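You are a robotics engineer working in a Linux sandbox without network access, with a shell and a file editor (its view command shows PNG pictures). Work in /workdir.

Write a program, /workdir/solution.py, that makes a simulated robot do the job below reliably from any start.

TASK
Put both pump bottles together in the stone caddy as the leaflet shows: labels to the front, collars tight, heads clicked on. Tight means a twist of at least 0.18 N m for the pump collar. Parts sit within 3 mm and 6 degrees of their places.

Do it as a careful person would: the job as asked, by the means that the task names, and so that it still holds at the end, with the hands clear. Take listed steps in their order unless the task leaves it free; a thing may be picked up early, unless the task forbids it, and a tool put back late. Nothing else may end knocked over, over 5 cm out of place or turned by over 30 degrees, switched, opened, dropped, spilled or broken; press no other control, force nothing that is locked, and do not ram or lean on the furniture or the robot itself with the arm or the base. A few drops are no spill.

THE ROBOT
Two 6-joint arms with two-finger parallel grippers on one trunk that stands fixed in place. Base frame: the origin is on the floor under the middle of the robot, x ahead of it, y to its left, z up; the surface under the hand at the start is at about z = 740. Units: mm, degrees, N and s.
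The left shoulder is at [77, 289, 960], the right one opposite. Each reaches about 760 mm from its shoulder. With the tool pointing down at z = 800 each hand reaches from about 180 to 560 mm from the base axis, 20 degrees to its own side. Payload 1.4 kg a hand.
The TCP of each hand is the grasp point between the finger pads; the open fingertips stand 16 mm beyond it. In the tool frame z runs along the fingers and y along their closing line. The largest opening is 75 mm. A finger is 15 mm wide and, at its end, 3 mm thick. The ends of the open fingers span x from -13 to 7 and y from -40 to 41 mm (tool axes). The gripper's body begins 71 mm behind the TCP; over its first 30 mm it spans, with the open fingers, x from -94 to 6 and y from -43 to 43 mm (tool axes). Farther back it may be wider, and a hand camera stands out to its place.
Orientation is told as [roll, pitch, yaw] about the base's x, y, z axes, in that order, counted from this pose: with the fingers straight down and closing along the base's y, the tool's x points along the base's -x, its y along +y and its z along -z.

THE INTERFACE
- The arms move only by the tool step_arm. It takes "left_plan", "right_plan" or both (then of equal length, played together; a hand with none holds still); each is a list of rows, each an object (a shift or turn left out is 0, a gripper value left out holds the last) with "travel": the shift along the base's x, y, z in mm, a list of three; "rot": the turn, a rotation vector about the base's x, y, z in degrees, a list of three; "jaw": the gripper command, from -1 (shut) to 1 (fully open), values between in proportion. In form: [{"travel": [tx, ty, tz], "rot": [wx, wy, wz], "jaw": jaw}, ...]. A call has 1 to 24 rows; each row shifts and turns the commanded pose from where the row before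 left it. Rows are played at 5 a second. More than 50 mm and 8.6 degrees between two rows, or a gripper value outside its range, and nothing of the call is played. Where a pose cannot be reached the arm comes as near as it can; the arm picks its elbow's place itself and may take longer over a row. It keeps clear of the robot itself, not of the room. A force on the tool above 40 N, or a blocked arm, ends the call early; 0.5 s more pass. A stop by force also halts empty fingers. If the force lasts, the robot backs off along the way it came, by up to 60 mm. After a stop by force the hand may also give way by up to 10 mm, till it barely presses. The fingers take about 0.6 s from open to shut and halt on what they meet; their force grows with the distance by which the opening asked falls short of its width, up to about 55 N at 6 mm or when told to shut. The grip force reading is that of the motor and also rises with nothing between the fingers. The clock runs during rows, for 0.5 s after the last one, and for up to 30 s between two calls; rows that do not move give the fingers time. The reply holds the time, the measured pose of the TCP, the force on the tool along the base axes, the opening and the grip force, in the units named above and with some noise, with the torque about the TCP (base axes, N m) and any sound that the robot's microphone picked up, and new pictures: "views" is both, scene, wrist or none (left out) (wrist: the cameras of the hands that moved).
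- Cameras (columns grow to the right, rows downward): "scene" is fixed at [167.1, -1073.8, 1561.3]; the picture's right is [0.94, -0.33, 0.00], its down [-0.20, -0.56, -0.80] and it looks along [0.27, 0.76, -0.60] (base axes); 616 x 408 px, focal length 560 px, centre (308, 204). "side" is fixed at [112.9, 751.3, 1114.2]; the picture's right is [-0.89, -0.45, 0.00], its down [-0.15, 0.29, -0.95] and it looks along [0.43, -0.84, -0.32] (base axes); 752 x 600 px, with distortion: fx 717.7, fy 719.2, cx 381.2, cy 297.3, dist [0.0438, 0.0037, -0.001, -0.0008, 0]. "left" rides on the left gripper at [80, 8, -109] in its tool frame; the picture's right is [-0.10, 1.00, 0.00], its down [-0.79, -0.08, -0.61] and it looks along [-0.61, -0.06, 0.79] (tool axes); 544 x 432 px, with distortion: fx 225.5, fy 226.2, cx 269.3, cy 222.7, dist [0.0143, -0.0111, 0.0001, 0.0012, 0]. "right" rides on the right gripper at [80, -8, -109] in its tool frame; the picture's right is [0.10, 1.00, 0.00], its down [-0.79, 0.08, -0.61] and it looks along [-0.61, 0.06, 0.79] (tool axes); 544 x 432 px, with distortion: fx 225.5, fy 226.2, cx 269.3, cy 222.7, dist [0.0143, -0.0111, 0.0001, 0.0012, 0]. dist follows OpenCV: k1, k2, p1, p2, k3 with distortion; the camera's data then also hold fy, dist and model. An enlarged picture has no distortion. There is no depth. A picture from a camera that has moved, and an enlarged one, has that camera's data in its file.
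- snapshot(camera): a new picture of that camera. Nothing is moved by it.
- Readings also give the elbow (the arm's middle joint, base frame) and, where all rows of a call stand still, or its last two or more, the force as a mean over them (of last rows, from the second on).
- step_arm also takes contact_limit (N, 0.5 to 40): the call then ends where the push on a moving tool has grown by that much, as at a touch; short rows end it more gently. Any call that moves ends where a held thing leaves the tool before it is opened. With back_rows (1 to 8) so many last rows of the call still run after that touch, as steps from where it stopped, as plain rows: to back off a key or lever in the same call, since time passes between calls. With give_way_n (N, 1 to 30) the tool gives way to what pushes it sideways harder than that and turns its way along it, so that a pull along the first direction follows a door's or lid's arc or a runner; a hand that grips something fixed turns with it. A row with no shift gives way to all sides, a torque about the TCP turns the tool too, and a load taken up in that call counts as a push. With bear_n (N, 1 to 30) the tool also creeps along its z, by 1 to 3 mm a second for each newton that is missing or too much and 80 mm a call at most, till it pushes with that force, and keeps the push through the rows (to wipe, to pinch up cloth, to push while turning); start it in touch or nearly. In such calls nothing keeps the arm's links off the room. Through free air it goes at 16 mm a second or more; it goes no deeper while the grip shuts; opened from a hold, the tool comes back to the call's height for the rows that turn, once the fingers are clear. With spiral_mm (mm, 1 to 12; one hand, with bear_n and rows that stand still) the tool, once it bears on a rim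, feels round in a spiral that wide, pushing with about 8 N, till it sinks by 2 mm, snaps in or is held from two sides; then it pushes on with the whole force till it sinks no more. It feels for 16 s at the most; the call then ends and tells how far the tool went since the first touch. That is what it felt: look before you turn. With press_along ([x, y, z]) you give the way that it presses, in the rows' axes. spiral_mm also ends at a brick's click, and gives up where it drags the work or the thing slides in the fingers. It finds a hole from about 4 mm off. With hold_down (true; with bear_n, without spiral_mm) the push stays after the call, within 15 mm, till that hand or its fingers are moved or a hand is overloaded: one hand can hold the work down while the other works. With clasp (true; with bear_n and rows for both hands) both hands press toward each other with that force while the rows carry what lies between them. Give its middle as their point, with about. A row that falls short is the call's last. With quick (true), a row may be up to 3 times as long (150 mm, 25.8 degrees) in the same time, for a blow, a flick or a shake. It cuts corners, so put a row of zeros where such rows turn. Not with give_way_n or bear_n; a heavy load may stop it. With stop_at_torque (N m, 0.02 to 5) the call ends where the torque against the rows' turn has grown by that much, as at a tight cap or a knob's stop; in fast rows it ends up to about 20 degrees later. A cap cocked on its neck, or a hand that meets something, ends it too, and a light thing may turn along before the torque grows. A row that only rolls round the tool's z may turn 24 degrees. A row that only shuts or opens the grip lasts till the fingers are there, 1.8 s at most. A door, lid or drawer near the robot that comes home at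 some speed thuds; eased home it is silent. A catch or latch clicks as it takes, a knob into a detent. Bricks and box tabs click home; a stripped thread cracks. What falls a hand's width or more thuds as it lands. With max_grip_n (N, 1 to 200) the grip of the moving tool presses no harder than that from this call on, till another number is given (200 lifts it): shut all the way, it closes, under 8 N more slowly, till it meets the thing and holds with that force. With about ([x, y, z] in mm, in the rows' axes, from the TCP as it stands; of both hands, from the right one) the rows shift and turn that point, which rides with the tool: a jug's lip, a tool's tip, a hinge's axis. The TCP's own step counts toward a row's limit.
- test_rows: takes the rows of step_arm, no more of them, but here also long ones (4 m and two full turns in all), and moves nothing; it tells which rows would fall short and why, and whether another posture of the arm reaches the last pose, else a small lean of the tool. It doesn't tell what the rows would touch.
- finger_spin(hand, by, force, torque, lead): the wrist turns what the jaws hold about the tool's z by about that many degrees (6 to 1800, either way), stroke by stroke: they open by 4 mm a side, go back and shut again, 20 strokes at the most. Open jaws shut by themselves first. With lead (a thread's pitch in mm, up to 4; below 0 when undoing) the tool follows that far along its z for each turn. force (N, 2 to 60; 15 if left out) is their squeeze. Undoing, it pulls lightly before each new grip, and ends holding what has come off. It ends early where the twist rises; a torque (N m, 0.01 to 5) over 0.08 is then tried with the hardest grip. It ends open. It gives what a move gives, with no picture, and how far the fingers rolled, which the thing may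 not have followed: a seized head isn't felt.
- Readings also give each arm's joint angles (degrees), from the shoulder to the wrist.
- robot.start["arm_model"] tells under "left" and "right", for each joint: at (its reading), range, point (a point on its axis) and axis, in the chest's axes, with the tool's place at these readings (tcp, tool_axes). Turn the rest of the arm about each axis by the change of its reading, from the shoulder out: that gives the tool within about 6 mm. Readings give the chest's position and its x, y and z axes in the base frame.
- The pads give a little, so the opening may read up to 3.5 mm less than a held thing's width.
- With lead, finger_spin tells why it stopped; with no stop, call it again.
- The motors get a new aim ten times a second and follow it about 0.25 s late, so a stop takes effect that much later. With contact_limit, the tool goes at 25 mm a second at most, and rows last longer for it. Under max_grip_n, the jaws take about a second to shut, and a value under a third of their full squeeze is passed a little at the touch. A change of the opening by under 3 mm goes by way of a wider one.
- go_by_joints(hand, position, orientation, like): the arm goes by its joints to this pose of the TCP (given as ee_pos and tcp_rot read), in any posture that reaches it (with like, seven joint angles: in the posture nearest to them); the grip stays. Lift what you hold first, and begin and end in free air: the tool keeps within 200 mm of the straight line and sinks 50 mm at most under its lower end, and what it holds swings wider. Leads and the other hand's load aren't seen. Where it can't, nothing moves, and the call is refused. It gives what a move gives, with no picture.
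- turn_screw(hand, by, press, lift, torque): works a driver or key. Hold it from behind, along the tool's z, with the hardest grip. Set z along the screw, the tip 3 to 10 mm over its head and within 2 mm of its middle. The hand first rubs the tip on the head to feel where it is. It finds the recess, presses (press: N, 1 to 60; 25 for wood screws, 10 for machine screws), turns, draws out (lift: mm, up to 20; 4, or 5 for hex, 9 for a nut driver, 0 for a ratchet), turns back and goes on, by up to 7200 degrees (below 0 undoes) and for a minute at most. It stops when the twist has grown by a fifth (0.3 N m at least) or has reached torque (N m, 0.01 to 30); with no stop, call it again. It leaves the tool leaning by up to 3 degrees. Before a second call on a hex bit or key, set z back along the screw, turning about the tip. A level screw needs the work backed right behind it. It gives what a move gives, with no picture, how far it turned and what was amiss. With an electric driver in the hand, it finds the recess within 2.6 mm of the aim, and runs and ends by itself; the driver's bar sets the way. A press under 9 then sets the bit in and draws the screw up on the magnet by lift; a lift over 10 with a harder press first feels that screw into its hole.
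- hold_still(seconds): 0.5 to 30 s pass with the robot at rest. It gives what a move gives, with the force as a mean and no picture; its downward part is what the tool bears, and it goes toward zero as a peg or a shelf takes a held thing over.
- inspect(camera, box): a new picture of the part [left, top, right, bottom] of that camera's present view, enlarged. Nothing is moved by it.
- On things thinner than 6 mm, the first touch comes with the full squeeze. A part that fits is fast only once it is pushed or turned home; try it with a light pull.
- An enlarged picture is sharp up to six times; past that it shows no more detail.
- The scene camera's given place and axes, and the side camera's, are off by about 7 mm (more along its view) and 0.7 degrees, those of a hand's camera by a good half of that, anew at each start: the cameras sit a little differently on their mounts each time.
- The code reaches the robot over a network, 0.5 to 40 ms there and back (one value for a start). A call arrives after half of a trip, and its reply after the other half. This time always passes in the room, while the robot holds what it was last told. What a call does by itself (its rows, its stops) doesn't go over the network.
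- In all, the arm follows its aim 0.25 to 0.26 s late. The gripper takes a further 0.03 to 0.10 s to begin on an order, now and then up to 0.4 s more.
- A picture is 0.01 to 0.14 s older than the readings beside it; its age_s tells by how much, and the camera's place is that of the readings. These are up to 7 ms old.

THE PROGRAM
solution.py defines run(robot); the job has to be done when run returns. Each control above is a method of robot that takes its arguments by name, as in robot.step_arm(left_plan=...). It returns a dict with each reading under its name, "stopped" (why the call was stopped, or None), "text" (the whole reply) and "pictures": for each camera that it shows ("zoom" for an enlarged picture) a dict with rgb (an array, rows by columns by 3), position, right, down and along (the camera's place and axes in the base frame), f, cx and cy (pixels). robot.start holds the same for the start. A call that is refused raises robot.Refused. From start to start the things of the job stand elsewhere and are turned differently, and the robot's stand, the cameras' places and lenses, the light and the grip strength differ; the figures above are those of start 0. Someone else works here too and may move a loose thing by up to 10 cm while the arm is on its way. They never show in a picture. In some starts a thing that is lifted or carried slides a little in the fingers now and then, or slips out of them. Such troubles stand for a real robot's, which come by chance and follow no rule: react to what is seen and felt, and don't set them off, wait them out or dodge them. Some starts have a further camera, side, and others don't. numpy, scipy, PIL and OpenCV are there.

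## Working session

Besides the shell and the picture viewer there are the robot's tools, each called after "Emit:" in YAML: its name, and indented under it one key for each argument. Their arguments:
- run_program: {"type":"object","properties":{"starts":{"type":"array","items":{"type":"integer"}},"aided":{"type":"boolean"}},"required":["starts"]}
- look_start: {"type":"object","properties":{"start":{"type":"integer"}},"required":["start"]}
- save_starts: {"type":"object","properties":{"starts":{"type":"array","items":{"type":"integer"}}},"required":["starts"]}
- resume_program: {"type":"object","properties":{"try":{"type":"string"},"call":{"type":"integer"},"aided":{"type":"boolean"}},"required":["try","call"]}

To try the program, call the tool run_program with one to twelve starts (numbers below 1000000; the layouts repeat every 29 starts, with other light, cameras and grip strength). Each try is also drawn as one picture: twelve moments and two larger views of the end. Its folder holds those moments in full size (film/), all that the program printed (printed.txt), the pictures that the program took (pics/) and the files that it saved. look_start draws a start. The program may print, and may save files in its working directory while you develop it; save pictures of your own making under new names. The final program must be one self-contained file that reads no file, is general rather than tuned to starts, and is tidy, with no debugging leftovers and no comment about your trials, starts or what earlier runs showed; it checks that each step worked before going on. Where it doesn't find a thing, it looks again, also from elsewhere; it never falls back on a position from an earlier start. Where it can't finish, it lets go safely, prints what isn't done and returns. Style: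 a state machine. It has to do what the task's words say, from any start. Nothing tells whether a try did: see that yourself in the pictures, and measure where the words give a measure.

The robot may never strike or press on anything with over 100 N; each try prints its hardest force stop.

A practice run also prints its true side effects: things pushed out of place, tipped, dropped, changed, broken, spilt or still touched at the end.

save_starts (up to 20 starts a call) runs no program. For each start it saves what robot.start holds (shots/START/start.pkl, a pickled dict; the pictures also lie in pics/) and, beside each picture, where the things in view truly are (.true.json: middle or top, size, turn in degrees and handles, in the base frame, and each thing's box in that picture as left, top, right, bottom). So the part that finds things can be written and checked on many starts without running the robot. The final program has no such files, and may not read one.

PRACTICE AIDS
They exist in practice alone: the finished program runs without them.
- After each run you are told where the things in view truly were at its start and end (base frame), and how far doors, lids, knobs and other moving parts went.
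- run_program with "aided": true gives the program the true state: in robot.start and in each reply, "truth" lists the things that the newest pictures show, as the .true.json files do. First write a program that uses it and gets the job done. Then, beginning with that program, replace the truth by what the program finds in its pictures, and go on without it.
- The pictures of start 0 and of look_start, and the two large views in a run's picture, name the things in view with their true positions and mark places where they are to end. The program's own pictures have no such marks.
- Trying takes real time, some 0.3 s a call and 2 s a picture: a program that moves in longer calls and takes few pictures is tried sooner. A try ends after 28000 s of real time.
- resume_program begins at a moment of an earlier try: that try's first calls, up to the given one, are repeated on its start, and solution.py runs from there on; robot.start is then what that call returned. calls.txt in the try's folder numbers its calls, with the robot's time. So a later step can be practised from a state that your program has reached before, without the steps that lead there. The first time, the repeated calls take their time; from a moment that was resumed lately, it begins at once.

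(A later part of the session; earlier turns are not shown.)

```bash
cd /workdir && cat src/00_head.py src/10_shapes.py src/20_vision.py
```

```text
"""Assembles the two pump bottles in the stone caddy, step by step as the leaflet shows.

The outlines of the things are fitted to enlarged pictures. A Kalman filter gathers these fits
into one belief about the things, the cameras and the errors of both arms; all moves are planned
in that belief. The job itself is the state machine at the end of the file.

Units are mm, degrees, N and s. A pose is a 4x4 matrix in the robot's base frame.
"""
import contextlib
import copy
import functools
import itertools
import math
from collections import Counter, namedtuple

import cv2
import numpy as np
from scipy.sparse.csgraph import dijkstra
from scipy.spatial import ConvexHull
from scipy.spatial.transform import Rotation

cv2.setNumThreads(1)

# ---------------------------------------------------------------------------- geometry

X, Y, Z = range(3)
UP = np.array([0.0, 0.0, 1.0])
DEG = math.pi / 180
TABLE = 740.0
norm = np.linalg.norm


def unit(v):
    v = np.asarray(v, float)
    return v / np.maximum(norm(v, axis=-1, keepdims=True), 1e-12)


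def pose(turn=np.eye(3), place=(0, 0, 0)):
    matrix = np.eye(4)
    matrix[:3, :3] = turn[:3, :3]
    matrix[:3, 3] = place
    return matrix


def shift(x=0.0, y=0.0, z=0.0):
    return pose(place=(x, y, z))


def spin(axis, degrees):
    """The turn about a coordinate axis, for one angle or an array of them."""
    a, b = (axis + 1) % 3, (axis + 2) % 3
    matrix = np.zeros(np.shape(degrees) + (4, 4)) + np.eye(4)
    matrix[..., a, a] = matrix[..., b, b] = np.cos(np.radians(degrees))
    matrix[..., b, a] = np.sin(np.radians(degrees))
    matrix[..., a, b] = -matrix[..., b, a]
    return matrix


def rot(vector):
    return cv2.Rodrigues(np.asarray(vector, float) * DEG)[0]


def rotvec(matrix):
    return Rotation.from_matrix(matrix[..., :3, :3]).as_rotvec(degrees=True)


def inv(matrix):
    return np.linalg.inv(matrix)


def apply(matrix, points):
    """Points moved by one pose, or by each of an array of poses."""
    place = matrix[:3, 3] if matrix.ndim == 2 else matrix[..., None, :3, 3]
    return np.asarray(points, float) @ matrix[..., :3, :3].swapaxes(-1, -2) + place


def screw(step):
    """The pose of a six-vector of shift and rotation vector."""
    return pose(rot(step[3:]), step[:3])


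def unscrew(matrix):
    return np.r_[matrix[:3, 3], rotvec(matrix)]


def carried(local):
    """Takes a small step of a frame to the step of a frame that rides on it at the given pose."""
    back = local[:3, :3].T
    x, y, z = local[:3, 3] * DEG
    matrix = np.zeros((6, 6))
    matrix[:3, :3] = matrix[3:, 3:] = back
    matrix[:3, 3:] = back @ [[0, z, -y], [-z, 0, x], [y, -x, 0]]
    return matrix


def angle(a, b):
    return np.degrees(np.arccos(np.clip((unit(a) * unit(b)).sum(-1), -1, 1)))


def swing(a, b):
    """The shortest rotation that takes direction a to direction b."""
    return rot(unit(np.cross(a, b)) * angle(a, b))


def wrap(degrees):
    return (degrees + 180) % 360 - 180


def heading(vector):
    return math.degrees(math.atan2(vector[1], vector[0]))


# ---------------------------------------------------------------------------- shapes


class Solid:
    """A convex piece of a thing."""

    def __init__(self, points):
        self.points = np.asarray(points, float)
        hull = ConvexHull(self.points)
        self.planes = hull.equations[np.unique(hull.equations.round(4), axis=0, return_index=True)[1]]
        self.middle = self.points.mean(0)
        self.radius = norm(self.points - self.middle, axis=1).max()
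        face, corner = np.nonzero(hull.neighbors > np.arange(hull.nsimplex)[:, None])
        sides = hull.equations[np.c_[face, hull.neighbors[face, corner]]]
        ends = np.c_[hull.simplices[face, (corner + 1) % 3], hull.simplices[face, (corner + 2) % 3]]
        bent = (sides[:, 0, :3] * sides[:, 1, :3]).sum(1) < 0.99999
        self.edges, self.sides = self.points[ends[bent]], sides[bent]

    def hides(self, eye, points, grow):
        """Which points lie in or behind this piece, seen from the eye."""
        rays = points - eye
        result = np.zeros(len(points), bool)
        reach = np.clip(rays @ (self.middle - eye) / (rays * rays).sum(1), 0, 1)
        near = norm(eye + reach[:, None] * rays - self.middle, axis=1) < self.radius + abs(grow)
        if near.any():
            height = self.planes[:, :3] @ eye + self.planes[:, 3] - grow
            slope = rays[near] @ self.planes[:, :3].T + 1e-12
            crossing = -height / slope
            enter = np.where(slope < 0, crossing, 0).max(1)
            leave = np.where(slope > 0, crossing, 1).min(1)
            result[near] = np.maximum(enter, 0) < np.minimum(leave, 1)
        return result

    def outline(self, eye):
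        """The edges of the silhouette, each running so that edge x ray points outwards."""
        edges = self.edges[(self.sides @ np.r_[eye, 1] > 0).sum(1) == 1]
        a, b = edges[:, 0], edges[:, 1]
        inward = (np.cross(b - a, a - eye) * (a - self.middle)).sum(1) < 0
        edges[inward] = edges[inward, ::-1]
        return edges


class Shape:
    """Convex pieces, lines on their faces, and the change of colour that sets the whole off.

    rough is how far the true outline may stray from this one, either how much an edge counts whose
    colours change the other way, and shade the height up to which the outline is lost in its shadow.
    """

    detail = 2.5  # the longest step by which it may be sought
    tries = 3  # from how many starts it is fitted
    worth = 30  # the number of independent points on its contour
    sure = 0.6  # the part of its outline that has to be found
    phases = (0.0,)

    def __init__(self, pieces, tint, marks=(), rough=0.15, either=0.2, shade=-1.0):
        self.solids = [Solid(piece) for piece in pieces]
        self.tint, self.rough, self.either, self.shade = np.array(tint, np.float32), rough, either, shade
        self.marks = [np.stack([loop, np.roll(loop, 1, 0)], 1) for loop in marks]
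        self.points = np.vstack(pieces)
        self.middle = (self.points.min(0) + self.points.max(0)) / 2
        self.radius = norm(self.points - self.middle, axis=1).max()

    def hides(self, eye, points, grow=-0.05):
        return np.any([solid.hides(eye, points, grow) for solid in self.solids], axis=0)

    def contour(self, eye, count):
        """Points spread evenly over the edges that the eye sees, their tangents, and which are outermost."""
        edges = np.vstack([solid.outline(eye) for solid in self.solids] + self.marks)
        a, b = edges[:, 0], edges[:, 1]
        length = norm(unit(a - eye) - unit(b - eye), axis=1) + 1e-12
        at = (np.arange(count) + 0.5) / count * length.sum()
        edge = np.searchsorted(length.cumsum(), at)
        points = b[edge] + (a - b)[edge] * ((length.cumsum()[edge] - at) / length[edge])[:, None]
        tangents = unit(b - a)[edge]
        beyond = points + 0.8 * unit(np.cross(tangents, points - eye))
        outer = ~self.hides(eye, eye + 3 * (beyond - eye))
        seen = ~self.hides(eye, points) & (outer | bool(self.marks)) & (points[:, 2] > self.shade)
        return points[seen], tangents[seen], outer[seen]


class Coil(Shape):
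    """The spring. Its contour is both edges of its wire, which may begin at any phase around the axis."""

    detail, tries, worth, sure, phases = 0.55, 16, 100, 0.74, np.arange(0, 360, 45.0)
    RADIUS, WIRE, TURNS, LENGTH = 7.6, 0.75, 6, 26.0

    def __init__(self):
        super().__init__([lathe((8.3, 0), (8.3, self.LENGTH))], (0, 0, 0), rough=0.1, either=1.0)

    def contour(self, eye, count):
        turns = np.linspace(-1, self.TURNS + 1, count)
        wire = np.c_[self.RADIUS * np.cos(2 * math.pi * turns), self.RADIUS * np.sin(2 * math.pi * turns),
                     np.interp(turns, (0, self.TURNS), (self.WIRE, self.LENGTH - self.WIRE))]
        tangents = unit(np.gradient(wire, axis=0)) * (-1) ** np.arange(count)[:, None]
        points = wire + self.WIRE * unit(np.cross(tangents, wire - eye))
        along = unit(points - eye) @ (wire - eye).T
        crossed = ((wire - eye) ** 2).sum(1) - along ** 2 < self.WIRE ** 2
        seen = ~(crossed & (abs(turns[:, None] - turns) > 0.1)).any(1)
        return points[seen], tangents[seen], seen[seen]


def ring(radius, z, count=40):
    turn = np.arange(count) * 2 * math.pi / count
    return np.c_[radius * np.cos(turn), radius * np.sin(turn), np.full(count, float(z))]


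def lathe(*profile):
    return np.vstack([ring(radius, z) for radius, z in profile])


def oblong(half_x, half_y, corner, z, x=0.0, y=0.0):
    """A level rectangle with rounded corners."""
    points = []
    for quarter, (sx, sy) in enumerate(((1, 1), (-1, 1), (-1, -1), (1, -1))):
        for turn in np.radians([0, 45, 90]) + quarter * math.pi / 2:
            points.append([x + sx * (half_x - corner) + corner * math.cos(turn),
                           y + sy * (half_y - corner) + corner * math.sin(turn), z])
    return np.array(points)


def box(xs, ys, zs):
    return np.array(list(itertools.product(xs, ys, zs)), float)


def spout(*sections):
    """Upright sections (y, half width, half height, middle height) along the y axis."""
    return np.vstack([oblong(wide, high, 0.55 * high, y, y=z)[:, [0, 2, 1]] for y, wide, high, z in sections])


def bottle_shape(tint):
    body = np.vstack([oblong(25, 25, 6.8, 0), oblong(25, 25, 6.8, 81), ring(16.6, 94.7)])
    return Shape([body, lathe((16.6, 93.7), (17, 99.3), (16.55, 108))], tint, [ring(13.6, 108)], rough=0.25, either=0.5)


def finger_pieces(side, gap):
    """One finger as its own hand's camera sees it, in the tool frame."""
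    sections = [box(xs, side * (gap / 2 + np.array(ys)), [z]) for z, xs, ys in (
        (16, (-5, 4), (0, 2.2)), (14, (-7.5, 6), (0, 2.7)), (-11.9, (-31, 6), (0.8, 7)), (-53, (-68, 6), (3, 23.7)))]
    return [np.vstack(sections[:3]), np.vstack(sections[2:])]


DARK = (-0.45, -0.45, -0.1)
POCKET_X = {"amber": -52.0, "green": 52.0}
FINGER_SHAPES = {side: Shape(finger_pieces(side, 0), DARK) for side in (-1, 1)}
GRIPPER_SHAPE = Shape([box((-94, 6), (-60, 60), (-92, -53)), box((-74, -14), (-30, 30), (-190, -90))], DARK)
CAMERA_SHAPE = Shape([box((62, 112), (-32, 32), (-145, -92)), box((-14, 70), (-14, 14), (-134, -106))], DARK)
SHAPES = {
    "leaflet": Shape([box((-210, 210), (-1, 1), (0, 307)), apply(spin(X, 30), box((-210, 210), (0, 193), (0, 3)))],
                     (0.4, 0.4, 0.4), rough=2.0),
    "caddy": Shape([np.vstack([oblong(100 - bevel, 47.9 - bevel, 2.5, z) for bevel, z in ((0, 0), (0, 30), (1, 31))])], DARK,
                   [oblong(99.5, 47.4, 2.5, 30.6)] + [oblong(28.3, 28.3, 6, 31, x) for x in POCKET_X.values()],
                   rough=0.3, shade=5),
    "stand": Shape([box((-70, 70), (-35, 35), (0, 76))], (0.6, -0.4, -0.8),
                   [ring(13.8, 76) + [x, 0, 0] for x in (-35, 35)], rough=0.5),
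    "amber": bottle_shape((0.6, -0.4, -0.6)),
    "green": bottle_shape((-1, 1.2, -0.6)),
    "barrel": Shape([lathe((2.05, 0), (2.85, 0.8), (2.85, 57)), lathe((3.8, 56.2), (13.05, 64.1), (13.05, 95)),
                     lathe((16.2, 94), (16.2, 97)), lathe((13.2, 96), (13.2, 106))], (-1.2, -1.2, 2.8),
                    [ring(10.2, 106), ring(13.2, 106), ring(16.2, 94), ring(16.2, 97)], either=0.8),
    "spring": Coil(),
    "piston": Shape([lathe((9.67, 0), (9.67, 2.2)), lathe((8.8, 1), (8.8, 9)), lathe((8.8, 7), (9.65, 8.5), (9.65, 9.5)),
                     lathe((5.6, 8.5), (5.6, 47), (4.7, 48))], (-0.7, 0, 0.7), [ring(3, 48)]),
    "collar": Shape([lathe((20.5, 0), (20.7, 18.3), (17.45, 21.5)), lathe((17.07, 20.5), (17.07, 27.2), (14.84, 29.3))],
                    DARK, [ring(6.1, 29.3)], rough=0.2),
    "head": Shape([lathe((10.73, 0), (10.73, 9.4)), lathe((13.67, 8.4), (17, 12.84), (17, 21.5), (14.04, 25)),
                   spout((-12, 10.6, 4.8, 18.6), (-27.8, 7.8, 3.2, 20), (-38, 4.8, 3.25, 18.2))],
                  DARK, [ring(14.04, 25)], rough=0.25),
}

# The ways in which a thing can rest, as the direction in it that then points down. It is laid out in the first.
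UPRIGHT, UPSIDE_DOWN, ON_SIDE = (0, 0, -1), (0, 1e-6, 1), (1, 0, 0)
RESTS = {
    "caddy": [UPRIGHT],
    "stand": [UPRIGHT],
    "amber": [UPRIGHT, ON_SIDE],
    "green": [UPRIGHT, ON_SIDE],
    "barrel": [(0, -0.995, -0.105), UPSIDE_DOWN],
    "spring": [UPRIGHT, ON_SIDE],
    "piston": [UPRIGHT, (0.994, 0, 0.107)],
    "collar": [UPRIGHT, ON_SIDE, UPSIDE_DOWN],
    "head": [UPRIGHT, (0.945, -0.326, 0), (-0.945, -0.326, 0), UPSIDE_DOWN],
}
ROLL_STEPS = {"amber": 90, "green": 90, "head": 360}


def resting(kind, attitude, place, level=TABLE):
    """The pose of a thing that rests in this attitude, with its middle over the place."""
    shape, attitude = SHAPES[kind], pose(attitude)
    return shift(*(place[:2] - apply(attitude, shape.middle)[:2]), level - apply(attitude, shape.points)[:, 2].min()) @ attitude


# For keeping clear, a thing is a few blocks with rounded corners along its own z axis.
Block = namedtuple("Block", "half_x half_y corner foot top y", defaults=[0.0])


def post(radius, foot, top):
    return Block(radius, radius, radius, foot, top)


def block_distance(points, block):
    dx = abs(points[..., 0]) - block.half_x + block.corner
    dy = abs(points[..., 1] - block.y) - block.half_y + block.corner
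    flat = np.hypot(np.maximum(dx, 0), np.maximum(dy, 0)) + np.minimum(np.maximum(dx, dy), 0) - block.corner
    high = abs(points[..., 2] - (block.foot + block.top) / 2) - (block.top - block.foot) / 2
    return np.hypot(np.maximum(flat, 0), np.maximum(high, 0)) + np.minimum(np.maximum(flat, high), 0)


BOTTLE_BLOCKS = [Block(25, 25, 7, 0, 88), post(17, 88, 108)]
BLOCKS = {
    "leaflet": [Block(214, 4, 0, 0, 310)],
    "caddy": [Block(100, 48, 2, 0, 31)],
    "stand": [Block(70, 35, 0, 0, 76)],
    "amber": BOTTLE_BLOCKS,
    "green": BOTTLE_BLOCKS,
    "barrel": [post(3, 0, 60), post(16.2, 94, 97), post(13.2, 60, 106)],
    "spring": [post(8.4, 0, 26)],
    "piston": [post(9.7, 0, 10), post(5.6, 10, 48)],
    "collar": [post(20.7, 0, 29.3)],
    "head": [post(17, 0, 25), Block(8, 13, 4, 14, 24, -25)],
}


# ---------------------------------------------------------------------------- pictures

PIXEL_CENTRE = 0.5
BLACK_LEVEL = 12.0
CONTOUR_POINTS = 260


def camera_pose(data):
    return pose(Rotation.from_matrix(np.c_[data["right"], data["down"], data["along"]]).as_matrix(), data["position"])


def morph(image, operation, size):
    kernel = cv2.getStructuringElement(cv2.MORPH_ELLIPSE, (max(int(size) | 1, 3),) * 2)
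    if image.dtype == bool:
        return cv2.morphologyEx(image.astype(np.uint8), operation, kernel) > 0
    return cv2.morphologyEx(image, operation, kernel)


class Picture:
    """An undistorted picture, with the camera that took it."""

    def __init__(self, camera, data):
        self.camera, self.rgb = camera, np.ascontiguousarray(data["rgb"], np.uint8)
        self.f, self.centre = data["f"], np.array([data["cx"], data["cy"]]) - PIXEL_CENTRE
        self.size = np.array(self.rgb.shape[1::-1])
        if data.get("dist") is not None:
            given = np.array([[self.f, 0, self.centre[0]], [0, data["fy"], self.centre[1]], [0, 0, 1]])
            ideal = given.copy()
            ideal[1, 1] = self.f
            maps = cv2.initUndistortRectifyMap(given, np.asarray(data["dist"], float), None, ideal,
                                               self.rgb.shape[1::-1], cv2.CV_32FC1)
            self.rgb = cv2.remap(self.rgb, *maps, cv2.INTER_CUBIC, borderMode=cv2.BORDER_REPLICATE)
        self.smooth = cv2.GaussianBlur(self.rgb.astype(np.float32), (0, 0), 0.7)

    def pixels(self, local):
        return self.f * local[..., :2] / np.maximum(local[..., 2:], 1) + self.centre

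    def project(self, points):
        return self.pixels(apply(inv(self.camera.pose), points))

    def on_level(self, pixels, z):
        """Where the rays through these pixels meet the level plane at height z."""
        eye = self.camera.pose
        flat = (np.asarray(pixels, float) - self.centre) / self.f
        rays = unit(np.concatenate([flat, np.ones_like(flat[..., :1])], -1)) @ eye[:3, :3].T
        return eye[:3, 3] + rays * (z - eye[2, 3]) / np.minimum(rays[..., 2:], -0.02)

    def holds(self, pixels, border=3):
        return ((pixels > border) & (pixels < self.size - 1 - border)).all(-1)

    def sample(self, pixels):
        pixels = pixels.astype(np.float32)
        return cv2.remap(self.smooth, pixels[..., 0], pixels[..., 1], cv2.INTER_LINEAR,
                         borderMode=cv2.BORDER_REPLICATE)

    def showing(self, image):
        other = copy.copy(self)
        other.smooth = image
        return other

    def reduced(self, factor):
        other = self.showing(cv2.resize(self.smooth, None, fx=factor, fy=factor, interpolation=cv2.INTER_AREA))
        other.f, other.centre = self.f * factor, (self.centre + PIXEL_CENTRE) * factor - PIXEL_CENTRE
        other.size = np.array(other.smooth.shape[1::-1])
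        return other

    def adopt(self, other, mask):
        """A mask of another picture from the same place, as it lies in this one."""
        scale = self.f / other.f
        return cv2.warpAffine(mask.astype(np.uint8), np.c_[scale * np.eye(2), self.centre - scale * other.centre],
                              self.smooth.shape[1::-1]) > 0

    def scale_at(self, point):
        """Pixels per mm."""
        return self.f / max(apply(inv(self.camera.pose), point)[2], 40)

    def silhouette(self, shape, placed, grow=0.0):
        mask = np.zeros(self.smooth.shape[:2], np.uint8)
        seen = inv(self.camera.pose) @ placed
        for solid in shape.solids:
            local = apply(seen, solid.points)
            if local[:, 2].min() > 5:
                corners = cv2.convexHull((16 * self.pixels(local)).astype(np.int32))
                cv2.fillConvexPoly(mask, corners, 1, shift=4)
                if grow:
                    cv2.polylines(mask, [corners], True, 1, math.ceil(2 * grow * self.f / local[:, 2].mean()), shift=4)
        return mask > 0

    def tones(self, bare):
        """Masks of the colours that stand out from the bare table, and the lightness against it."""
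        logs = np.log(self.smooth + BLACK_LEVEL)
        logs -= np.median(logs[bare], axis=0)
        red, blue, light = logs[..., 0] - logs[..., 1], logs[..., 2] - logs[..., 1], logs.mean(2)
        tones = {"warm": (red > 0.11) & (red - blue > 0.2), "green": (red + blue < -0.25) & (red < -0.1),
                 "blue": blue - red > 0.42}
        tones["grey"] = ((blue - red > 0.055) | (light < -0.9)) & ~np.any(list(tones.values()), axis=0)
        return tones, light

    def coils(self, scale):
        """The same view, near one where wires lie side by side and else near zero; scale is in pixels per mm."""
        shrink = min(1.0, 3.5 / scale)
        grey = cv2.resize(self.smooth.mean(2), None, fx=shrink, fy=shrink, interpolation=cv2.INTER_AREA)
        bright, dark = (morph(grey, way, 2 + 2 * scale * shrink) for way in (cv2.MORPH_CLOSE, cv2.MORPH_OPEN))
        wires = np.clip((bright - dark) / (bright + 3 * BLACK_LEVEL) / 0.15 - 0.4, 0, 1)
        return self.showing(cv2.resize(morph(wires, cv2.MORPH_CLOSE, 5.5 * scale * shrink), self.rgb.shape[1::-1]))


class Trace:
    """The contour of a shape, placed in a camera's frame, as it should appear in a picture."""

    def __init__(self, picture, shape, placed, phase, hidden, count):
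        turn = spin(Z, phase)
        points, tangents, outer = shape.contour(inv(placed @ turn)[:3, 3], count)
        points, tangents = apply(turn, points), apply(turn, tangents)
        local = apply(placed, points)
        pixels = picture.pixels(local)
        seen = picture.holds(pixels) & (local[:, 2] > 20)
        seen[seen] = ~hidden(local[seen])
        self.share = seen[outer].sum() / max(outer.sum(), 1)
        self.picture, self.shape = picture, shape
        self.pixels, self.outer = pixels[seen], outer[seen]
        planes = np.cross(tangents[seen] @ placed[:3, :3].T, local[seen])
        planes /= np.maximum(norm(planes[:, :2], axis=1, keepdims=True), 1e-9)
        self.normals = planes[:, :2]
        pull = planes * picture.f / local[seen, 2:] @ placed[:3, :3]
        self.slopes = np.c_[pull, np.cross(points[seen], pull) * DEG]

    def contrast(self, inside, outside):
        """How much the change of colour across the contour looks like this shape's edge."""
        change = 2 * (inside - outside) / (inside + outside + 2 * BLACK_LEVEL)
        size = np.sqrt((change * change) @ np.full(3, 1 / 3, np.float32))
        return np.where(self.outer[:, None], np.clip(change @ self.shape.tint, self.shape.either * size, 2 * size), size)

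    def measure(self, reach):
        """The offset along each normal to the most likely edge, and that edge's contrast."""
        steps = np.arange(-math.ceil(reach) - 2, math.ceil(reach) + 3)
        line = self.pixels[:, None] + steps[:, None] * self.normals[:, None]
        along = self.normals[:, None, ::-1] * [1.3, -1.3]
        colours = sum(self.picture.sample(line + side * along) for side in (-1.5, -0.5, 0.5, 1.5)) / 4
        slope = norm(colours[:, :-2] - colours[:, 2:], axis=2)
        before, here, after = slope[:, :-2], slope[:, 1:-1], slope[:, 2:]
        peak = 0.5 * (before - after) / np.minimum(before - 2 * here + after, -1e-6)
        offsets = steps[2:-2] + np.clip(peak, -0.5, 0.5)
        strength = self.contrast(colours[:, :-4], colours[:, 4:]) * ((here >= before) & (here >= after))
        best = np.argmax(strength / (strength + 0.3) * np.exp(-0.7 * (offsets / reach) ** 2), axis=1)
        index = np.arange(len(best))
        return offsets[index, best], strength[index, best]

    def sweep(self, blurred, shifts, stride):
        """How well the contour matches the blurred picture at each of these shifts."""
        across, along = (self.contrast(*(blurred.sample((self.pixels + side * stride * way)[:, None] + shifts) for side in (-1, 1)))
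                         for way in (0.8 * self.normals, self.normals[:, ::-1] * [1.6, -1.6]))
        return np.average(across / (across + along + 0.2), 0, np.where(self.outer, 1, 0.3))


class Fit:
    """A shape fitted to a picture, from a placement in the camera's frame and its covariance.

    step is the change to that placement and information what the picture tells about it. share is
    the part of the outline that is in view, and match the part of that on which an edge was found.
    """

    def __init__(self, picture, shape, placed, spread, hidden):
        self.picture, self.shape, self.placed, self.spread, self.hidden = picture, shape, placed, spread, hidden
        self.scale = picture.f / max(apply(placed, shape.middle)[2], 40)
        self.noise = math.hypot(0.4, shape.rough * self.scale)
        self.step, self.information, self.match, self.share, self.surprise = np.zeros(6), None, 0.0, 0.0, 0.0
        self.count, self.phase = CONTOUR_POINTS, 0.0
        self.retrace()
        self.count = int(CONTOUR_POINTS * np.clip(0.7 * CONTOUR_POINTS / (len(self.trace.outer) + 1), 1, 4))

    def best(self):
        """The best fit that is reached from the most promising starts."""
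        best = self
        for start in self.starts()[:self.shape.tries] if self.retrace() else ():
            best = max(best, copy.copy(self).refine(*start), key=lambda fit: fit.match - 0.005 * fit.surprise)
            if best.match > 0.88:
                break
        return best

    def refine(self, phase, step, first):
        self.phase, self.step = phase, step
        last = max(2.0, 2.5 * self.noise)
        first = max(first, 1.5 * last)
        for reach in [first, first, *np.geomspace(first, last, 2 + int(2.2 * math.log(first / last)))]:
            if not self.retrace():
                self.match = 0.0
                break
            self.improve(reach)
        return self

    def retrace(self):
        self.trace = Trace(self.picture, self.shape, self.placed @ screw(self.step), self.phase, self.hidden, self.count)
        self.share = self.trace.share
        return self.trace.outer.sum() >= 15

    def starts(self):
        """Slides the contour to its best match, at each phase and at steps along its most doubtful warp.

        Returns for each the phase, the step and how far the points may still be off, the best first.
        """
        middles = self.picture.pixels(np.array([apply(self.placed @ screw(step), self.shape.middle)
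                                                for step in 0.1 * np.eye(7, 6)]))
        drift = 10 * (middles[:6] - middles[6]).T
        across = drift @ self.spread @ drift.T
        gain = self.spread @ drift.T @ inv(across)
        warps = (np.eye(6) - gain @ drift) @ np.linalg.cholesky(self.spread)
        _, strays, ways = np.linalg.svd(self.trace.slopes @ warps / math.sqrt(len(self.trace.outer)), full_matrices=False)
        reach, detail = 3.5 * math.sqrt(np.linalg.eigvalsh(across)[1]), self.shape.detail * self.scale
        stride = max(1.5, min(max(norm(strays), 3 * self.noise), detail), reach / 28)
        steps = np.arange(-math.ceil(reach / stride), math.ceil(reach / stride) + 1) * stride
        shifts = np.stack(np.meshgrid(steps, steps), -1).reshape(-1, 2)
        odds = (shifts @ inv(across) * shifts).sum(1)
        blurred = self.picture.showing(cv2.GaussianBlur(self.picture.smooth, (0, 0), 0.35 * stride))
        extent = min(int(4 * strays[0] / stride), 3)
        options = []
        for phase, warp in itertools.product(self.shape.phases, np.arange(-extent, extent + 1) * 3 / (extent + 0.7)):
            self.phase, self.step = phase, warp * warps @ ways[0]
            near = odds + warp ** 2 < 13
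            if self.retrace():
                values = self.trace.sweep(blurred, shifts[near], stride) * (1 - 0.006 * (odds[near] + warp ** 2))
                options.append((values.max(), phase, self.step + gain @ shifts[near][values.argmax()]))
        off = min(max(2 * stride, 2.5 * norm(strays[1:]), 0.6 * detail), 3 * detail, 40)
        return [(phase, step, off) for _, phase, step in sorted(options, key=lambda option: -option[0])]

    def improve(self, reach):
        """A robust Gauss-Newton step; the seventh unknown is how much the outline seems swollen."""
        trace = self.trace
        offsets, strength = trace.measure(reach)
        slopes = np.c_[trace.slopes, trace.outer]
        prior = np.zeros((7, 7))
        prior[:6, :6], prior[6, 6] = inv(self.spread), (0.5 * self.noise) ** -2
        trust = strength / (strength + 0.08) * np.where(trace.outer, 1, 0.4)
        trust *= self.shape.worth / math.sqrt(CONTOUR_POINTS * self.count) / max(self.noise, 0.25 * reach) ** 2
        change = np.zeros(7)
        for width in (0.9, 0.6, 0.5):
            weights = trust / (1 + ((offsets - slopes @ change) / (width * reach)) ** 2) ** 2
            normal = slopes.T @ (slopes * weights[:, None])
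            change = np.linalg.solve(normal + prior, slopes.T @ (weights * offsets) - prior[:, :6] @ self.step)
        self.step = self.step + change[:6]
        self.information = normal[:6, :6] - np.outer(normal[6, :6], normal[6, :6]) / (normal[6, 6] + prior[6, 6])
        self.found = (abs(offsets - slopes @ change) < 2 * self.noise) & (strength > 0.05)
        self.match = self.found[trace.outer].mean()
        self.surprise = self.step @ prior[:6, :6] @ self.step
```

```bash
cd /workdir && cat src/30_arm.py src/40_belief.py src/45_scene.py
```

```text
# ---------------------------------------------------------------------------- kinematics

HANDS = ("left", "right")
SIDE = {"left": 1, "right": -1}
SHOULDER = {"left": np.array([60.0, 300.0, 960.0]), "right": np.array([60.0, -300.0, 960.0])}
UPPER_ARM, FOREARM, WRIST, SHOULDER_OFFSET, FOREARM_BEND = 264.0, 252.24, 74.0, 20.0, 13.76
WRIST_TO_TCP = np.array([44.0, 0.0, 166.3])
LOWEST = np.array([-148.0, -88.0, 20.0, -88.0, -88.0, -118.0])
HIGHEST = np.array([148.0, 118.0, 175.0, 88.0, 88.0, 118.0])
STIFFNESS = np.array([300.0, 300, 300, 20, 20, 20])  # N m per radian
TOOL_DOWN = spin(Y, 180)


def links(joints):
    """The poses of upper arm, forearm, wrist and tool, seen from the shoulder, for one posture or many."""
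    upper = spin(Z, joints[..., 0]) @ shift(x=SHOULDER_OFFSET) @ spin(Y, joints[..., 1])
    forearm = upper @ shift(z=UPPER_ARM) @ spin(Y, joints[..., 2] - FOREARM_BEND)
    wrist = forearm @ shift(z=FOREARM) @ spin(Y, joints[..., 3] + FOREARM_BEND)
    tool = wrist @ shift(z=WRIST) @ spin(X, joints[..., 4]) @ spin(Z, joints[..., 5]) @ shift(*WRIST_TO_TCP)
    return upper, forearm, wrist, tool


def forward(joints):
    return links(joints)[-1]


def inverse(tools):
    """Joint angles for tool poses seen from the shoulder. Beyond reach the elbow comes out under its range."""
    turn = tools[..., :3, :3]
    wrist = tools[..., :3, 3] - turn @ WRIST_TO_TCP
    bearing = np.arctan2(wrist[..., 1], wrist[..., 0])
    cos, sin = np.cos(bearing)[..., None], np.sin(bearing)[..., None]
    outward, across = cos * turn[..., 0, :] + sin * turn[..., 1, :], cos * turn[..., 1, :] - sin * turn[..., 0, :]
    pitch = np.arctan2(outward[..., 2], turn[..., 2, 2]) % (2 * math.pi)
    out = np.hypot(wrist[..., 0], wrist[..., 1]) - SHOULDER_OFFSET - WRIST * np.sin(pitch)
    high = wrist[..., 2] - WRIST * np.cos(pitch)
    stretch = (out ** 2 + high ** 2 - UPPER_ARM ** 2 - FOREARM ** 2) / (2 * UPPER_ARM * FOREARM)
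    bend = np.arccos(np.clip(stretch, -1, 1))
    upper = np.arctan2(out, high) - np.arctan2(FOREARM * np.sin(bend), UPPER_ARM + FOREARM * np.cos(bend))
    elbow = bend + FOREARM_BEND * DEG - np.maximum(stretch - 1, 0)
    sideways, roll = -np.arcsin(np.clip(across[..., 2], -1, 1)), np.arctan2(across[..., 0], across[..., 1])
    return np.degrees(np.stack([bearing, upper, elbow, pitch - upper - elbow, sideways, roll], -1))


def yielding(joints, force, point):
    """How far the soft joints give way to an upward force at a point seen from the shoulder."""
    steps = forward(joints + 0.01 * np.eye(6)) @ inv(forward(joints))
    levers = (apply(steps, [point])[:, 0, 2] - point[2]) / (10 * DEG)
    return np.degrees(force * levers / STIFFNESS)


def leeway(joints):
    """Degrees left to the nearest joint limit; a nearly straight elbow counts by the reach that is left."""
    room = np.minimum(joints - LOWEST, HIGHEST - joints).min(-1)
    bend = np.maximum(joints[..., 2] - FOREARM_BEND, 0)
    return np.minimum(room, 0.0196 * bend ** 2 - 1)


# Sections of a finger: z, x of its sloping edge, thickness. Its straight edge is at FINGER_FRONT.
FINGER = np.array([[16, -6, 2.5], [-12, -31, 6.5], [-27, -45, 13], [-40, -60, 19], [-51, -94, 24], [-68, -94, 24]])
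FINGER_FRONT = 6.0
PAD = np.array([-1.5, 0.0, 8.0])
FULL_GAP = 75.0
TIP_BALLS = 16
LINK_BALLS = [np.array([(0, 0, z, 48.0) for z in np.linspace(0, UPPER_ARM, 6)]),
              np.array([(0, 0, z, 45.0) for z in np.linspace(50, FOREARM, 5)]),
              np.array([(50, 0, 0, 45.0), (50, 0, WRIST, 45.0)])]


@functools.lru_cache
def hand_balls(gap):
    """Balls (x, y, z, radius) in the tool frame that fill the fingers, the gripper and its camera.

    They are the more generous the farther they lie from the pads, where the pose is known best.
    The first TIP_BALLS of them are the fingertips.
    """
    balls = []
    for z in (14.5, 9, 3, -4, -12, -22, -33, -45, -58):
        back, thick = (np.interp(-z, -FINGER[:, 0], FINGER[:, k]) for k in (1, 2))
        count = 2 + int((FINGER_FRONT - back - thick) / max(14, 1.3 * thick))
        for x in np.linspace(back + thick / 2, FINGER_FRONT - thick / 2, count):
            balls += [(x, side * (gap + thick) / 2, z, thick / 2) for side in (-1, 1)]
    balls += [(-88, side * (gap / 2 + y), -58, 8) for side in (-1, 1) for y in (5, 19)]
    balls += [(x, y, -78, 15) for x in (-84, -58, -31, -5) for y in (-32, -11, 11, 32)]
    balls += [(-44, 0, z, 30) for z in (-105, -135, -165)] + [(-83, 0, -98, 18)]
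    balls += [(x, 0, -120, 12) for x in (0, 20, 40, 60)] + [(88, y, -120, 19) for y in (-7, 7)]
    balls = np.array(balls, float)
    balls[:, 3] += 0.025 * norm(balls[:, [0, 2]] - PAD[[0, 2]], axis=1)
    return balls


def aloft(tools, height):
    """Tool poses drawn back upwards, as steeply as open fingers can slide off what is between them."""
    closing, raised = tools[..., :3, Y], np.array(tools)
    raised[..., :3, 3] += height * unit(UP - closing * closing[..., 2:])
    return raised


def place_balls(poses, balls):
    places = apply(poses, balls[:, :3])
    return np.concatenate([places, np.broadcast_to(balls[:, 3:], places.shape[:-1] + (1,))], -1)


# ---------------------------------------------------------------------------- belief

WOBBLE = np.array([0.8, 0.8, 0.8, 0.25, 0.25, 0.25])
WOBBLE_RANGE = 50.0


def variances(spread):
    return np.diag(np.square(np.asarray(spread, float)))


class Belief:
    """An error-state Kalman filter over a tree of frames."""

    def __init__(self):
        self.frames, self.covariance = [], np.zeros((0, 0))

    def enrol(self, frame, spread):
        first = len(self.covariance)
        self.frames.append(frame)
        self.covariance = np.pad(self.covariance, (0, 6))
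        self.covariance[first:, first:] = variances(spread)
        return slice(first, first + 6)

    def between(self, origin, frame):
        """The pose of a frame seen from another (None is the room), and its slopes by the state."""
        if origin is None:
            return frame.pose, frame.slopes()
        placed = inv(origin.pose) @ frame.pose
        return placed, frame.slopes() - carried(placed) @ origin.slopes()

    def spread(self, origin, frame):
        slopes = self.between(origin, frame)[1]
        return slopes @ self.covariance @ slopes.T

    def absorb(self, origin, frame, step, information, floor):
        """Takes in a best estimate of the pose between two frames, made with a prior widened by the floor."""
        placed, slopes = self.between(origin, frame)
        shared = self.covariance @ slopes.T
        spread = slopes @ shared
        loose = inv(spread + floor)
        aim = placed @ screw(spread @ loose @ step)
        for _ in range(3):
            change = shared @ loose @ step
            for other in self.frames:
                other.nudge(change[other.block])
            step = unscrew(inv(frame.pose) @ origin.pose @ aim)
        self.covariance -= shared @ information @ inv(np.eye(6) + (spread + floor) @ information) @ shared.T
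        self.covariance = (self.covariance + self.covariance.T) / 2

    def expect(self, origin, frame, placed, spread, pivot=np.eye(4)):
        """Takes in that a frame must have about this pose in another, with a spread at the pivot in it."""
        floor = 1e-4 * np.eye(6)
        information = carried(pivot).T @ inv(variances(spread)) @ carried(pivot)
        miss = unscrew(inv(frame.pose) @ origin.pose @ placed)
        step = np.linalg.solve(information + inv(self.spread(origin, frame) + floor), information @ miss)
        self.absorb(origin, frame, step, information, floor)


class Frame:
    """A pose in a parent frame (None is the room) that is known within some spread."""

    def __init__(self, belief, parent, local, spread):
        self.belief, self.parent, self.local = belief, parent, local
        self.block = belief.enrol(self, spread)

    @property
    def pose(self):
        return self.parent.pose @ self.local if self.parent else self.local

    def own_slopes(self):
        return np.eye(6)

    def slopes(self):
        """The step of this frame, in its own axes, per unit of each state."""
        slopes = np.zeros((6, len(self.belief.covariance)))
        slopes[:, self.block] = self.own_slopes()
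        return slopes + carried(self.local) @ self.parent.slopes() if self.parent else slopes

    def nudge(self, step):
        self.local = self.local @ screw(step)

    def loosen(self, spread, axes=None):
        """Adds doubt, in the frame's own axes or along and about those of the given pose."""
        carry = np.eye(6) if axes is None else carried(inv(axes) @ self.pose)
        self.belief.covariance[self.block, self.block] += carry @ variances(spread) @ carry.T

    def fade(self, keep):
        self.belief.covariance[self.block] *= keep
        self.belief.covariance[:, self.block] *= keep

    def attach(self, parent):
        """From now on the frame rides on this parent, from where it is."""
        self.local, slopes = self.belief.between(parent, self)
        self.parent = parent
        covariance = self.belief.covariance
        covariance[self.block] = slopes @ covariance
        covariance[:, self.block] = covariance @ slopes.T

    def rides_on(self, other):
        return self is other or bool(self.parent and self.parent.rides_on(other))


class Linkage(Frame):
    """The chain of joints from shoulder to tool; its states are the errors of the joint readings."""

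    def __init__(self, belief, parent, joints):
        self.joints, self.offsets = joints, np.zeros(6)
        super().__init__(belief, parent, forward(joints), (0.8, 0.8, 1.2, 2.2, 2.2, 2.2))

    def own_slopes(self):
        steps = inv(self.local) @ forward(self.joints + self.offsets + 0.1 * np.eye(6))
        return 10 * np.c_[steps[:, :3, 3], rotvec(steps)].T

    def nudge(self, step):
        self.offsets = self.offsets + step
        self.bend(self.joints)

    def bend(self, joints):
        self.joints, self.local = joints, forward(joints + self.offsets)


class Camera(Frame):
    def __init__(self, belief, parent, local, spread, name, data):
        super().__init__(belief, parent, local, spread)
        self.name, self.f, self.centre = name, data["f"], np.array([data["cx"], data["cy"]])
        self.size = np.array(np.shape(data["rgb"])[1::-1])


class Arm:
    """An arm as its motors read it, and where its tool and its camera are believed to be."""

    def __init__(self, belief, name, start):
        self.name, self.gap, self.held, self.squeezing = name, start[name + "_finger_gap"], None, False
        self.shoulder = shift(*SHOULDER[name])
        self.rest = np.array([10.0 * SIDE[name], -20, 115, 75, 0, 0])
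        read, picture = self.reading(start), start["pictures"][name]
        self.mount = inv(read) @ camera_pose(picture)
        self.base = Frame(belief, None, self.shoulder, (6, 6, 6, 0.8, 0.8, 0.8))
        self.linkage = Linkage(belief, self.base, inverse(inv(self.shoulder) @ read))
        self.wobble = Frame(belief, self.linkage, np.eye(4), WOBBLE)
        self.tool = Frame(belief, self.wobble, np.eye(4), (2, 2, 2, 0.6, 0.6, 0.6))
        self.camera = Camera(belief, self.tool, self.mount, (3.5, 3.5, 4.5, 0.35, 0.35, 0.35), name, picture)
        self.aim = self.joints

    @property
    def joints(self):
        return self.linkage.joints

    def reading(self, reply):
        turn = Rotation.from_euler("xyz", reply[self.name + "_tcp_rot"], degrees=True).as_matrix()
        return pose(turn, reply[self.name + "_ee_pos"]) @ TOOL_DOWN

    def follow(self, read):
        """Takes a new reading of the tool; what was learnt about the old posture alone fades."""
        joints = inverse(inv(self.shoulder) @ read)
        keep = math.exp(-norm(joints - self.joints) / WOBBLE_RANGE)
        self.linkage.bend(joints)
        self.wobble.local = screw(keep * unscrew(self.wobble.local))
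        self.wobble.fade(keep)
        self.wobble.loosen(WOBBLE * math.sqrt(1 - keep * keep))

    def tool_at(self, joints):
        return self.base.pose @ forward(joints + self.linkage.offsets) @ (self.wobble.local @ self.tool.local)

    def joints_for(self, tools):
        return inverse(inv(self.base.pose) @ tools @ inv(self.wobble.local @ self.tool.local)) - self.linkage.offsets

    def outlines(self):
        """The shapes of the hand with their poses."""
        tool = self.tool.pose
        return [(GRIPPER_SHAPE, tool)] + [(shape, tool @ shift(y=side * self.gap / 2)) for side, shape in FINGER_SHAPES.items()]

    def link_balls(self, joints):
        chain = links(joints + self.linkage.offsets)
        return np.concatenate([place_balls(self.base.pose @ link, balls) for link, balls in zip(chain, LINK_BALLS)], -2)

    def balls(self, joints, gap, cargo=None):
        balls = hand_balls(round(gap))
        if cargo:
            balls = np.vstack([balls, place_balls(cargo.local, cargo.balls)])
        return np.concatenate([place_balls(self.tool_at(joints), balls), self.link_balls(joints)], -2)


class Thing(Frame):
    """A thing of the job. Its origin is at its foot, z is its axis and -y its front.

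    trust counts the looks that found it against those that did not. fronts are the turns about its axis
    at which its lettered side may yet be.
    """

    def __init__(self, belief, kind):
        super().__init__(belief, None, np.eye(4), np.zeros(6))
        self.kind, self.shape, self.blocks = kind, SHAPES[kind], BLOCKS[kind]
        self.trust, self.fronts = 0, [0]
        balls = []
        for block in self.blocks:
            half = min(block.half_x, block.half_y)
            radius = block.corner + math.hypot(half - block.corner, block.half_y - block.corner)
            levels = np.linspace(block.foot, block.top, 3 + int((block.top - block.foot) / max(radius, 10)))
            balls += [(x, block.y, z, radius) for z in levels[1:-1] for x in {half - block.half_x, block.half_x - half}]
        self.balls = np.array(balls)

    @property
    def middle(self):
        return apply(self.pose, self.shape.middle)

    def put(self, parent, local, spread):
        """Forgets where the thing was. The spread is along and about the room's axes, at its middle."""
        self.parent, self.local = parent, local
        self.fade(0)
        self.unsettle(spread)

    def settled(self):
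        """The way of resting that is nearest to the present attitude, and the attitude that goes with it."""
        rolls = spin(Z, np.arange(0, 360, ROLL_STEPS.get(self.kind, 1)))
        downs = apply(pose(self.pose) @ rolls, unit(RESTS[self.kind]))
        roll, way = np.unravel_index(downs[..., 2].argmin(), downs.shape[:2])
        return RESTS[self.kind][way], pose(swing(downs[roll, way], -UP) @ self.pose[:3, :3])

    def turn_frame(self, degrees):
        """Turns the frame about the axis without moving the thing."""
        carry, covariance = carried(spin(Z, degrees)), self.belief.covariance
        self.local = self.local @ spin(Z, degrees)
        covariance[self.block] = carry @ covariance[self.block]
        covariance[:, self.block] = covariance[:, self.block] @ carry.T

    def unsettle(self, spread):
        self.loosen(spread, shift(*self.middle))


# ---------------------------------------------------------------------------- the scene

BOTTLES = ("amber", "green")
PUMP_PARTS = ("barrel", "spring", "piston", "collar", "head")
DARK_KINDS = ("caddy", "collar", "head")
KIT = Counter(("leaflet", "caddy", "stand") + BOTTLES + 2 * PUMP_PARTS)
TRUNK = (np.eye(4), [Block(160, 500, 0, 0, 850)])


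class Scene:
    """The arms, the cameras and the things, with what hides or blocks what."""

    def __init__(self, start):
        self.belief = belief = Belief()
        self.arms = [Arm(belief, name, start) for name in HANDS]
        self.fixed_cameras = [Camera(belief, None, camera_pose(data), (6, 6, 12, 0.6, 0.6, 0.6), name, data)
                              for name, data in start["pictures"].items() if name in ("scene", "side")]
        self.things = []

    def known(self, *kinds):
        """The things whose place is known, the most trusted first."""
        return sorted((thing for thing in self.things if thing.trust > 0 and (thing.kind in kinds or not kinds)),
                      key=lambda thing: -thing.trust)

    def loose(self, *kinds):
        return [thing for thing in self.known(*kinds or ("stand",) + BOTTLES + PUMP_PARTS) if thing.parent is None]

    def lost(self, kind):
        return [thing for thing in self.things if thing.trust <= 0 and thing.kind == kind]

    def missing(self):
        return KIT - Counter(thing.kind for thing in self.known())

    def other(self, arm):
        return self.arms[arm is self.arms[0]]

    def occlusion(self, camera, kind, place, ignore):
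        """A test of which points of a thing at this place, given in the camera's frame, cannot be made out.

        A dark thing is lost in front of other dark things as well as behind them.
        """
        back = inv(camera.pose)
        middle = apply(back, place)
        dark = kind in DARK_KINDS
        covers = [(other.shape, other.pose, 1.0, dark and other.kind in DARK_KINDS)
                  for other in self.known() if other not in ignore]
        balls = np.zeros((0, 4))
        for arm in self.arms:
            covers += [(shape, placed, 1.0 if camera is arm.camera else 3.0, dark) for shape, placed in arm.outlines()]
            if camera is not arm.camera:
                covers.append((CAMERA_SHAPE, arm.tool.pose, 0.0, dark))
                balls = np.vstack([balls, place_balls(back, arm.link_balls(arm.joints))])
        near = []
        for shape, placed, grow, behind in covers:
            centre = apply(back @ placed, shape.middle)
            size = sum(math.asin(min(1, radius / norm(place))) for radius, place
                       in ((shape.radius, centre), (SHAPES[kind].radius + 20, middle)))
            if angle(centre, middle) * DEG < size:
                near.append((shape, inv(back @ placed), grow, 4 if behind else 1))

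        def hidden(points):
            reach = np.clip(points @ balls[:, :3].T / (points * points).sum(1, keepdims=True), 0, 1)
            result = (norm(reach[..., None] * points[:, None] - balls[:, :3], axis=2) < balls[:, 3]).any(1)
            for shape, into, grow, stretch in near:
                result |= shape.hides(into[:3, 3], apply(into, stretch * points), grow)
            return result

        return hidden

    def obstacles(self, ignore=()):
        return [TRUNK] + [(thing.pose, thing.blocks) for thing in self.known() if thing not in ignore]

    @staticmethod
    def distances(balls, obstacles, table=TABLE):
        """The distance of each ball to the table or the nearest obstacle, as far as that is under 40 mm."""
        flat = balls.reshape(-1, 4)
        points, radii = np.ascontiguousarray(flat[:, :3]), flat[:, 3]
        room = points[:, 2] - table - radii
        squares = (points * points).sum(1)
        for placed, blocks in obstacles:
            size = max(norm([b.half_x, b.half_y + abs(b.y), max(b.top, -b.foot)]) for b in blocks)
            origin = placed[:3, 3]
            near = np.flatnonzero(squares - 2 * points @ origin + origin @ origin < (size + 40 + radii) ** 2)
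            if len(near):
                local = apply(inv(placed), points[near])
                for block in blocks:
                    room[near] = np.minimum(room[near], block_distance(local, block) - radii[near])
        return room.reshape(balls.shape[:-1])
```

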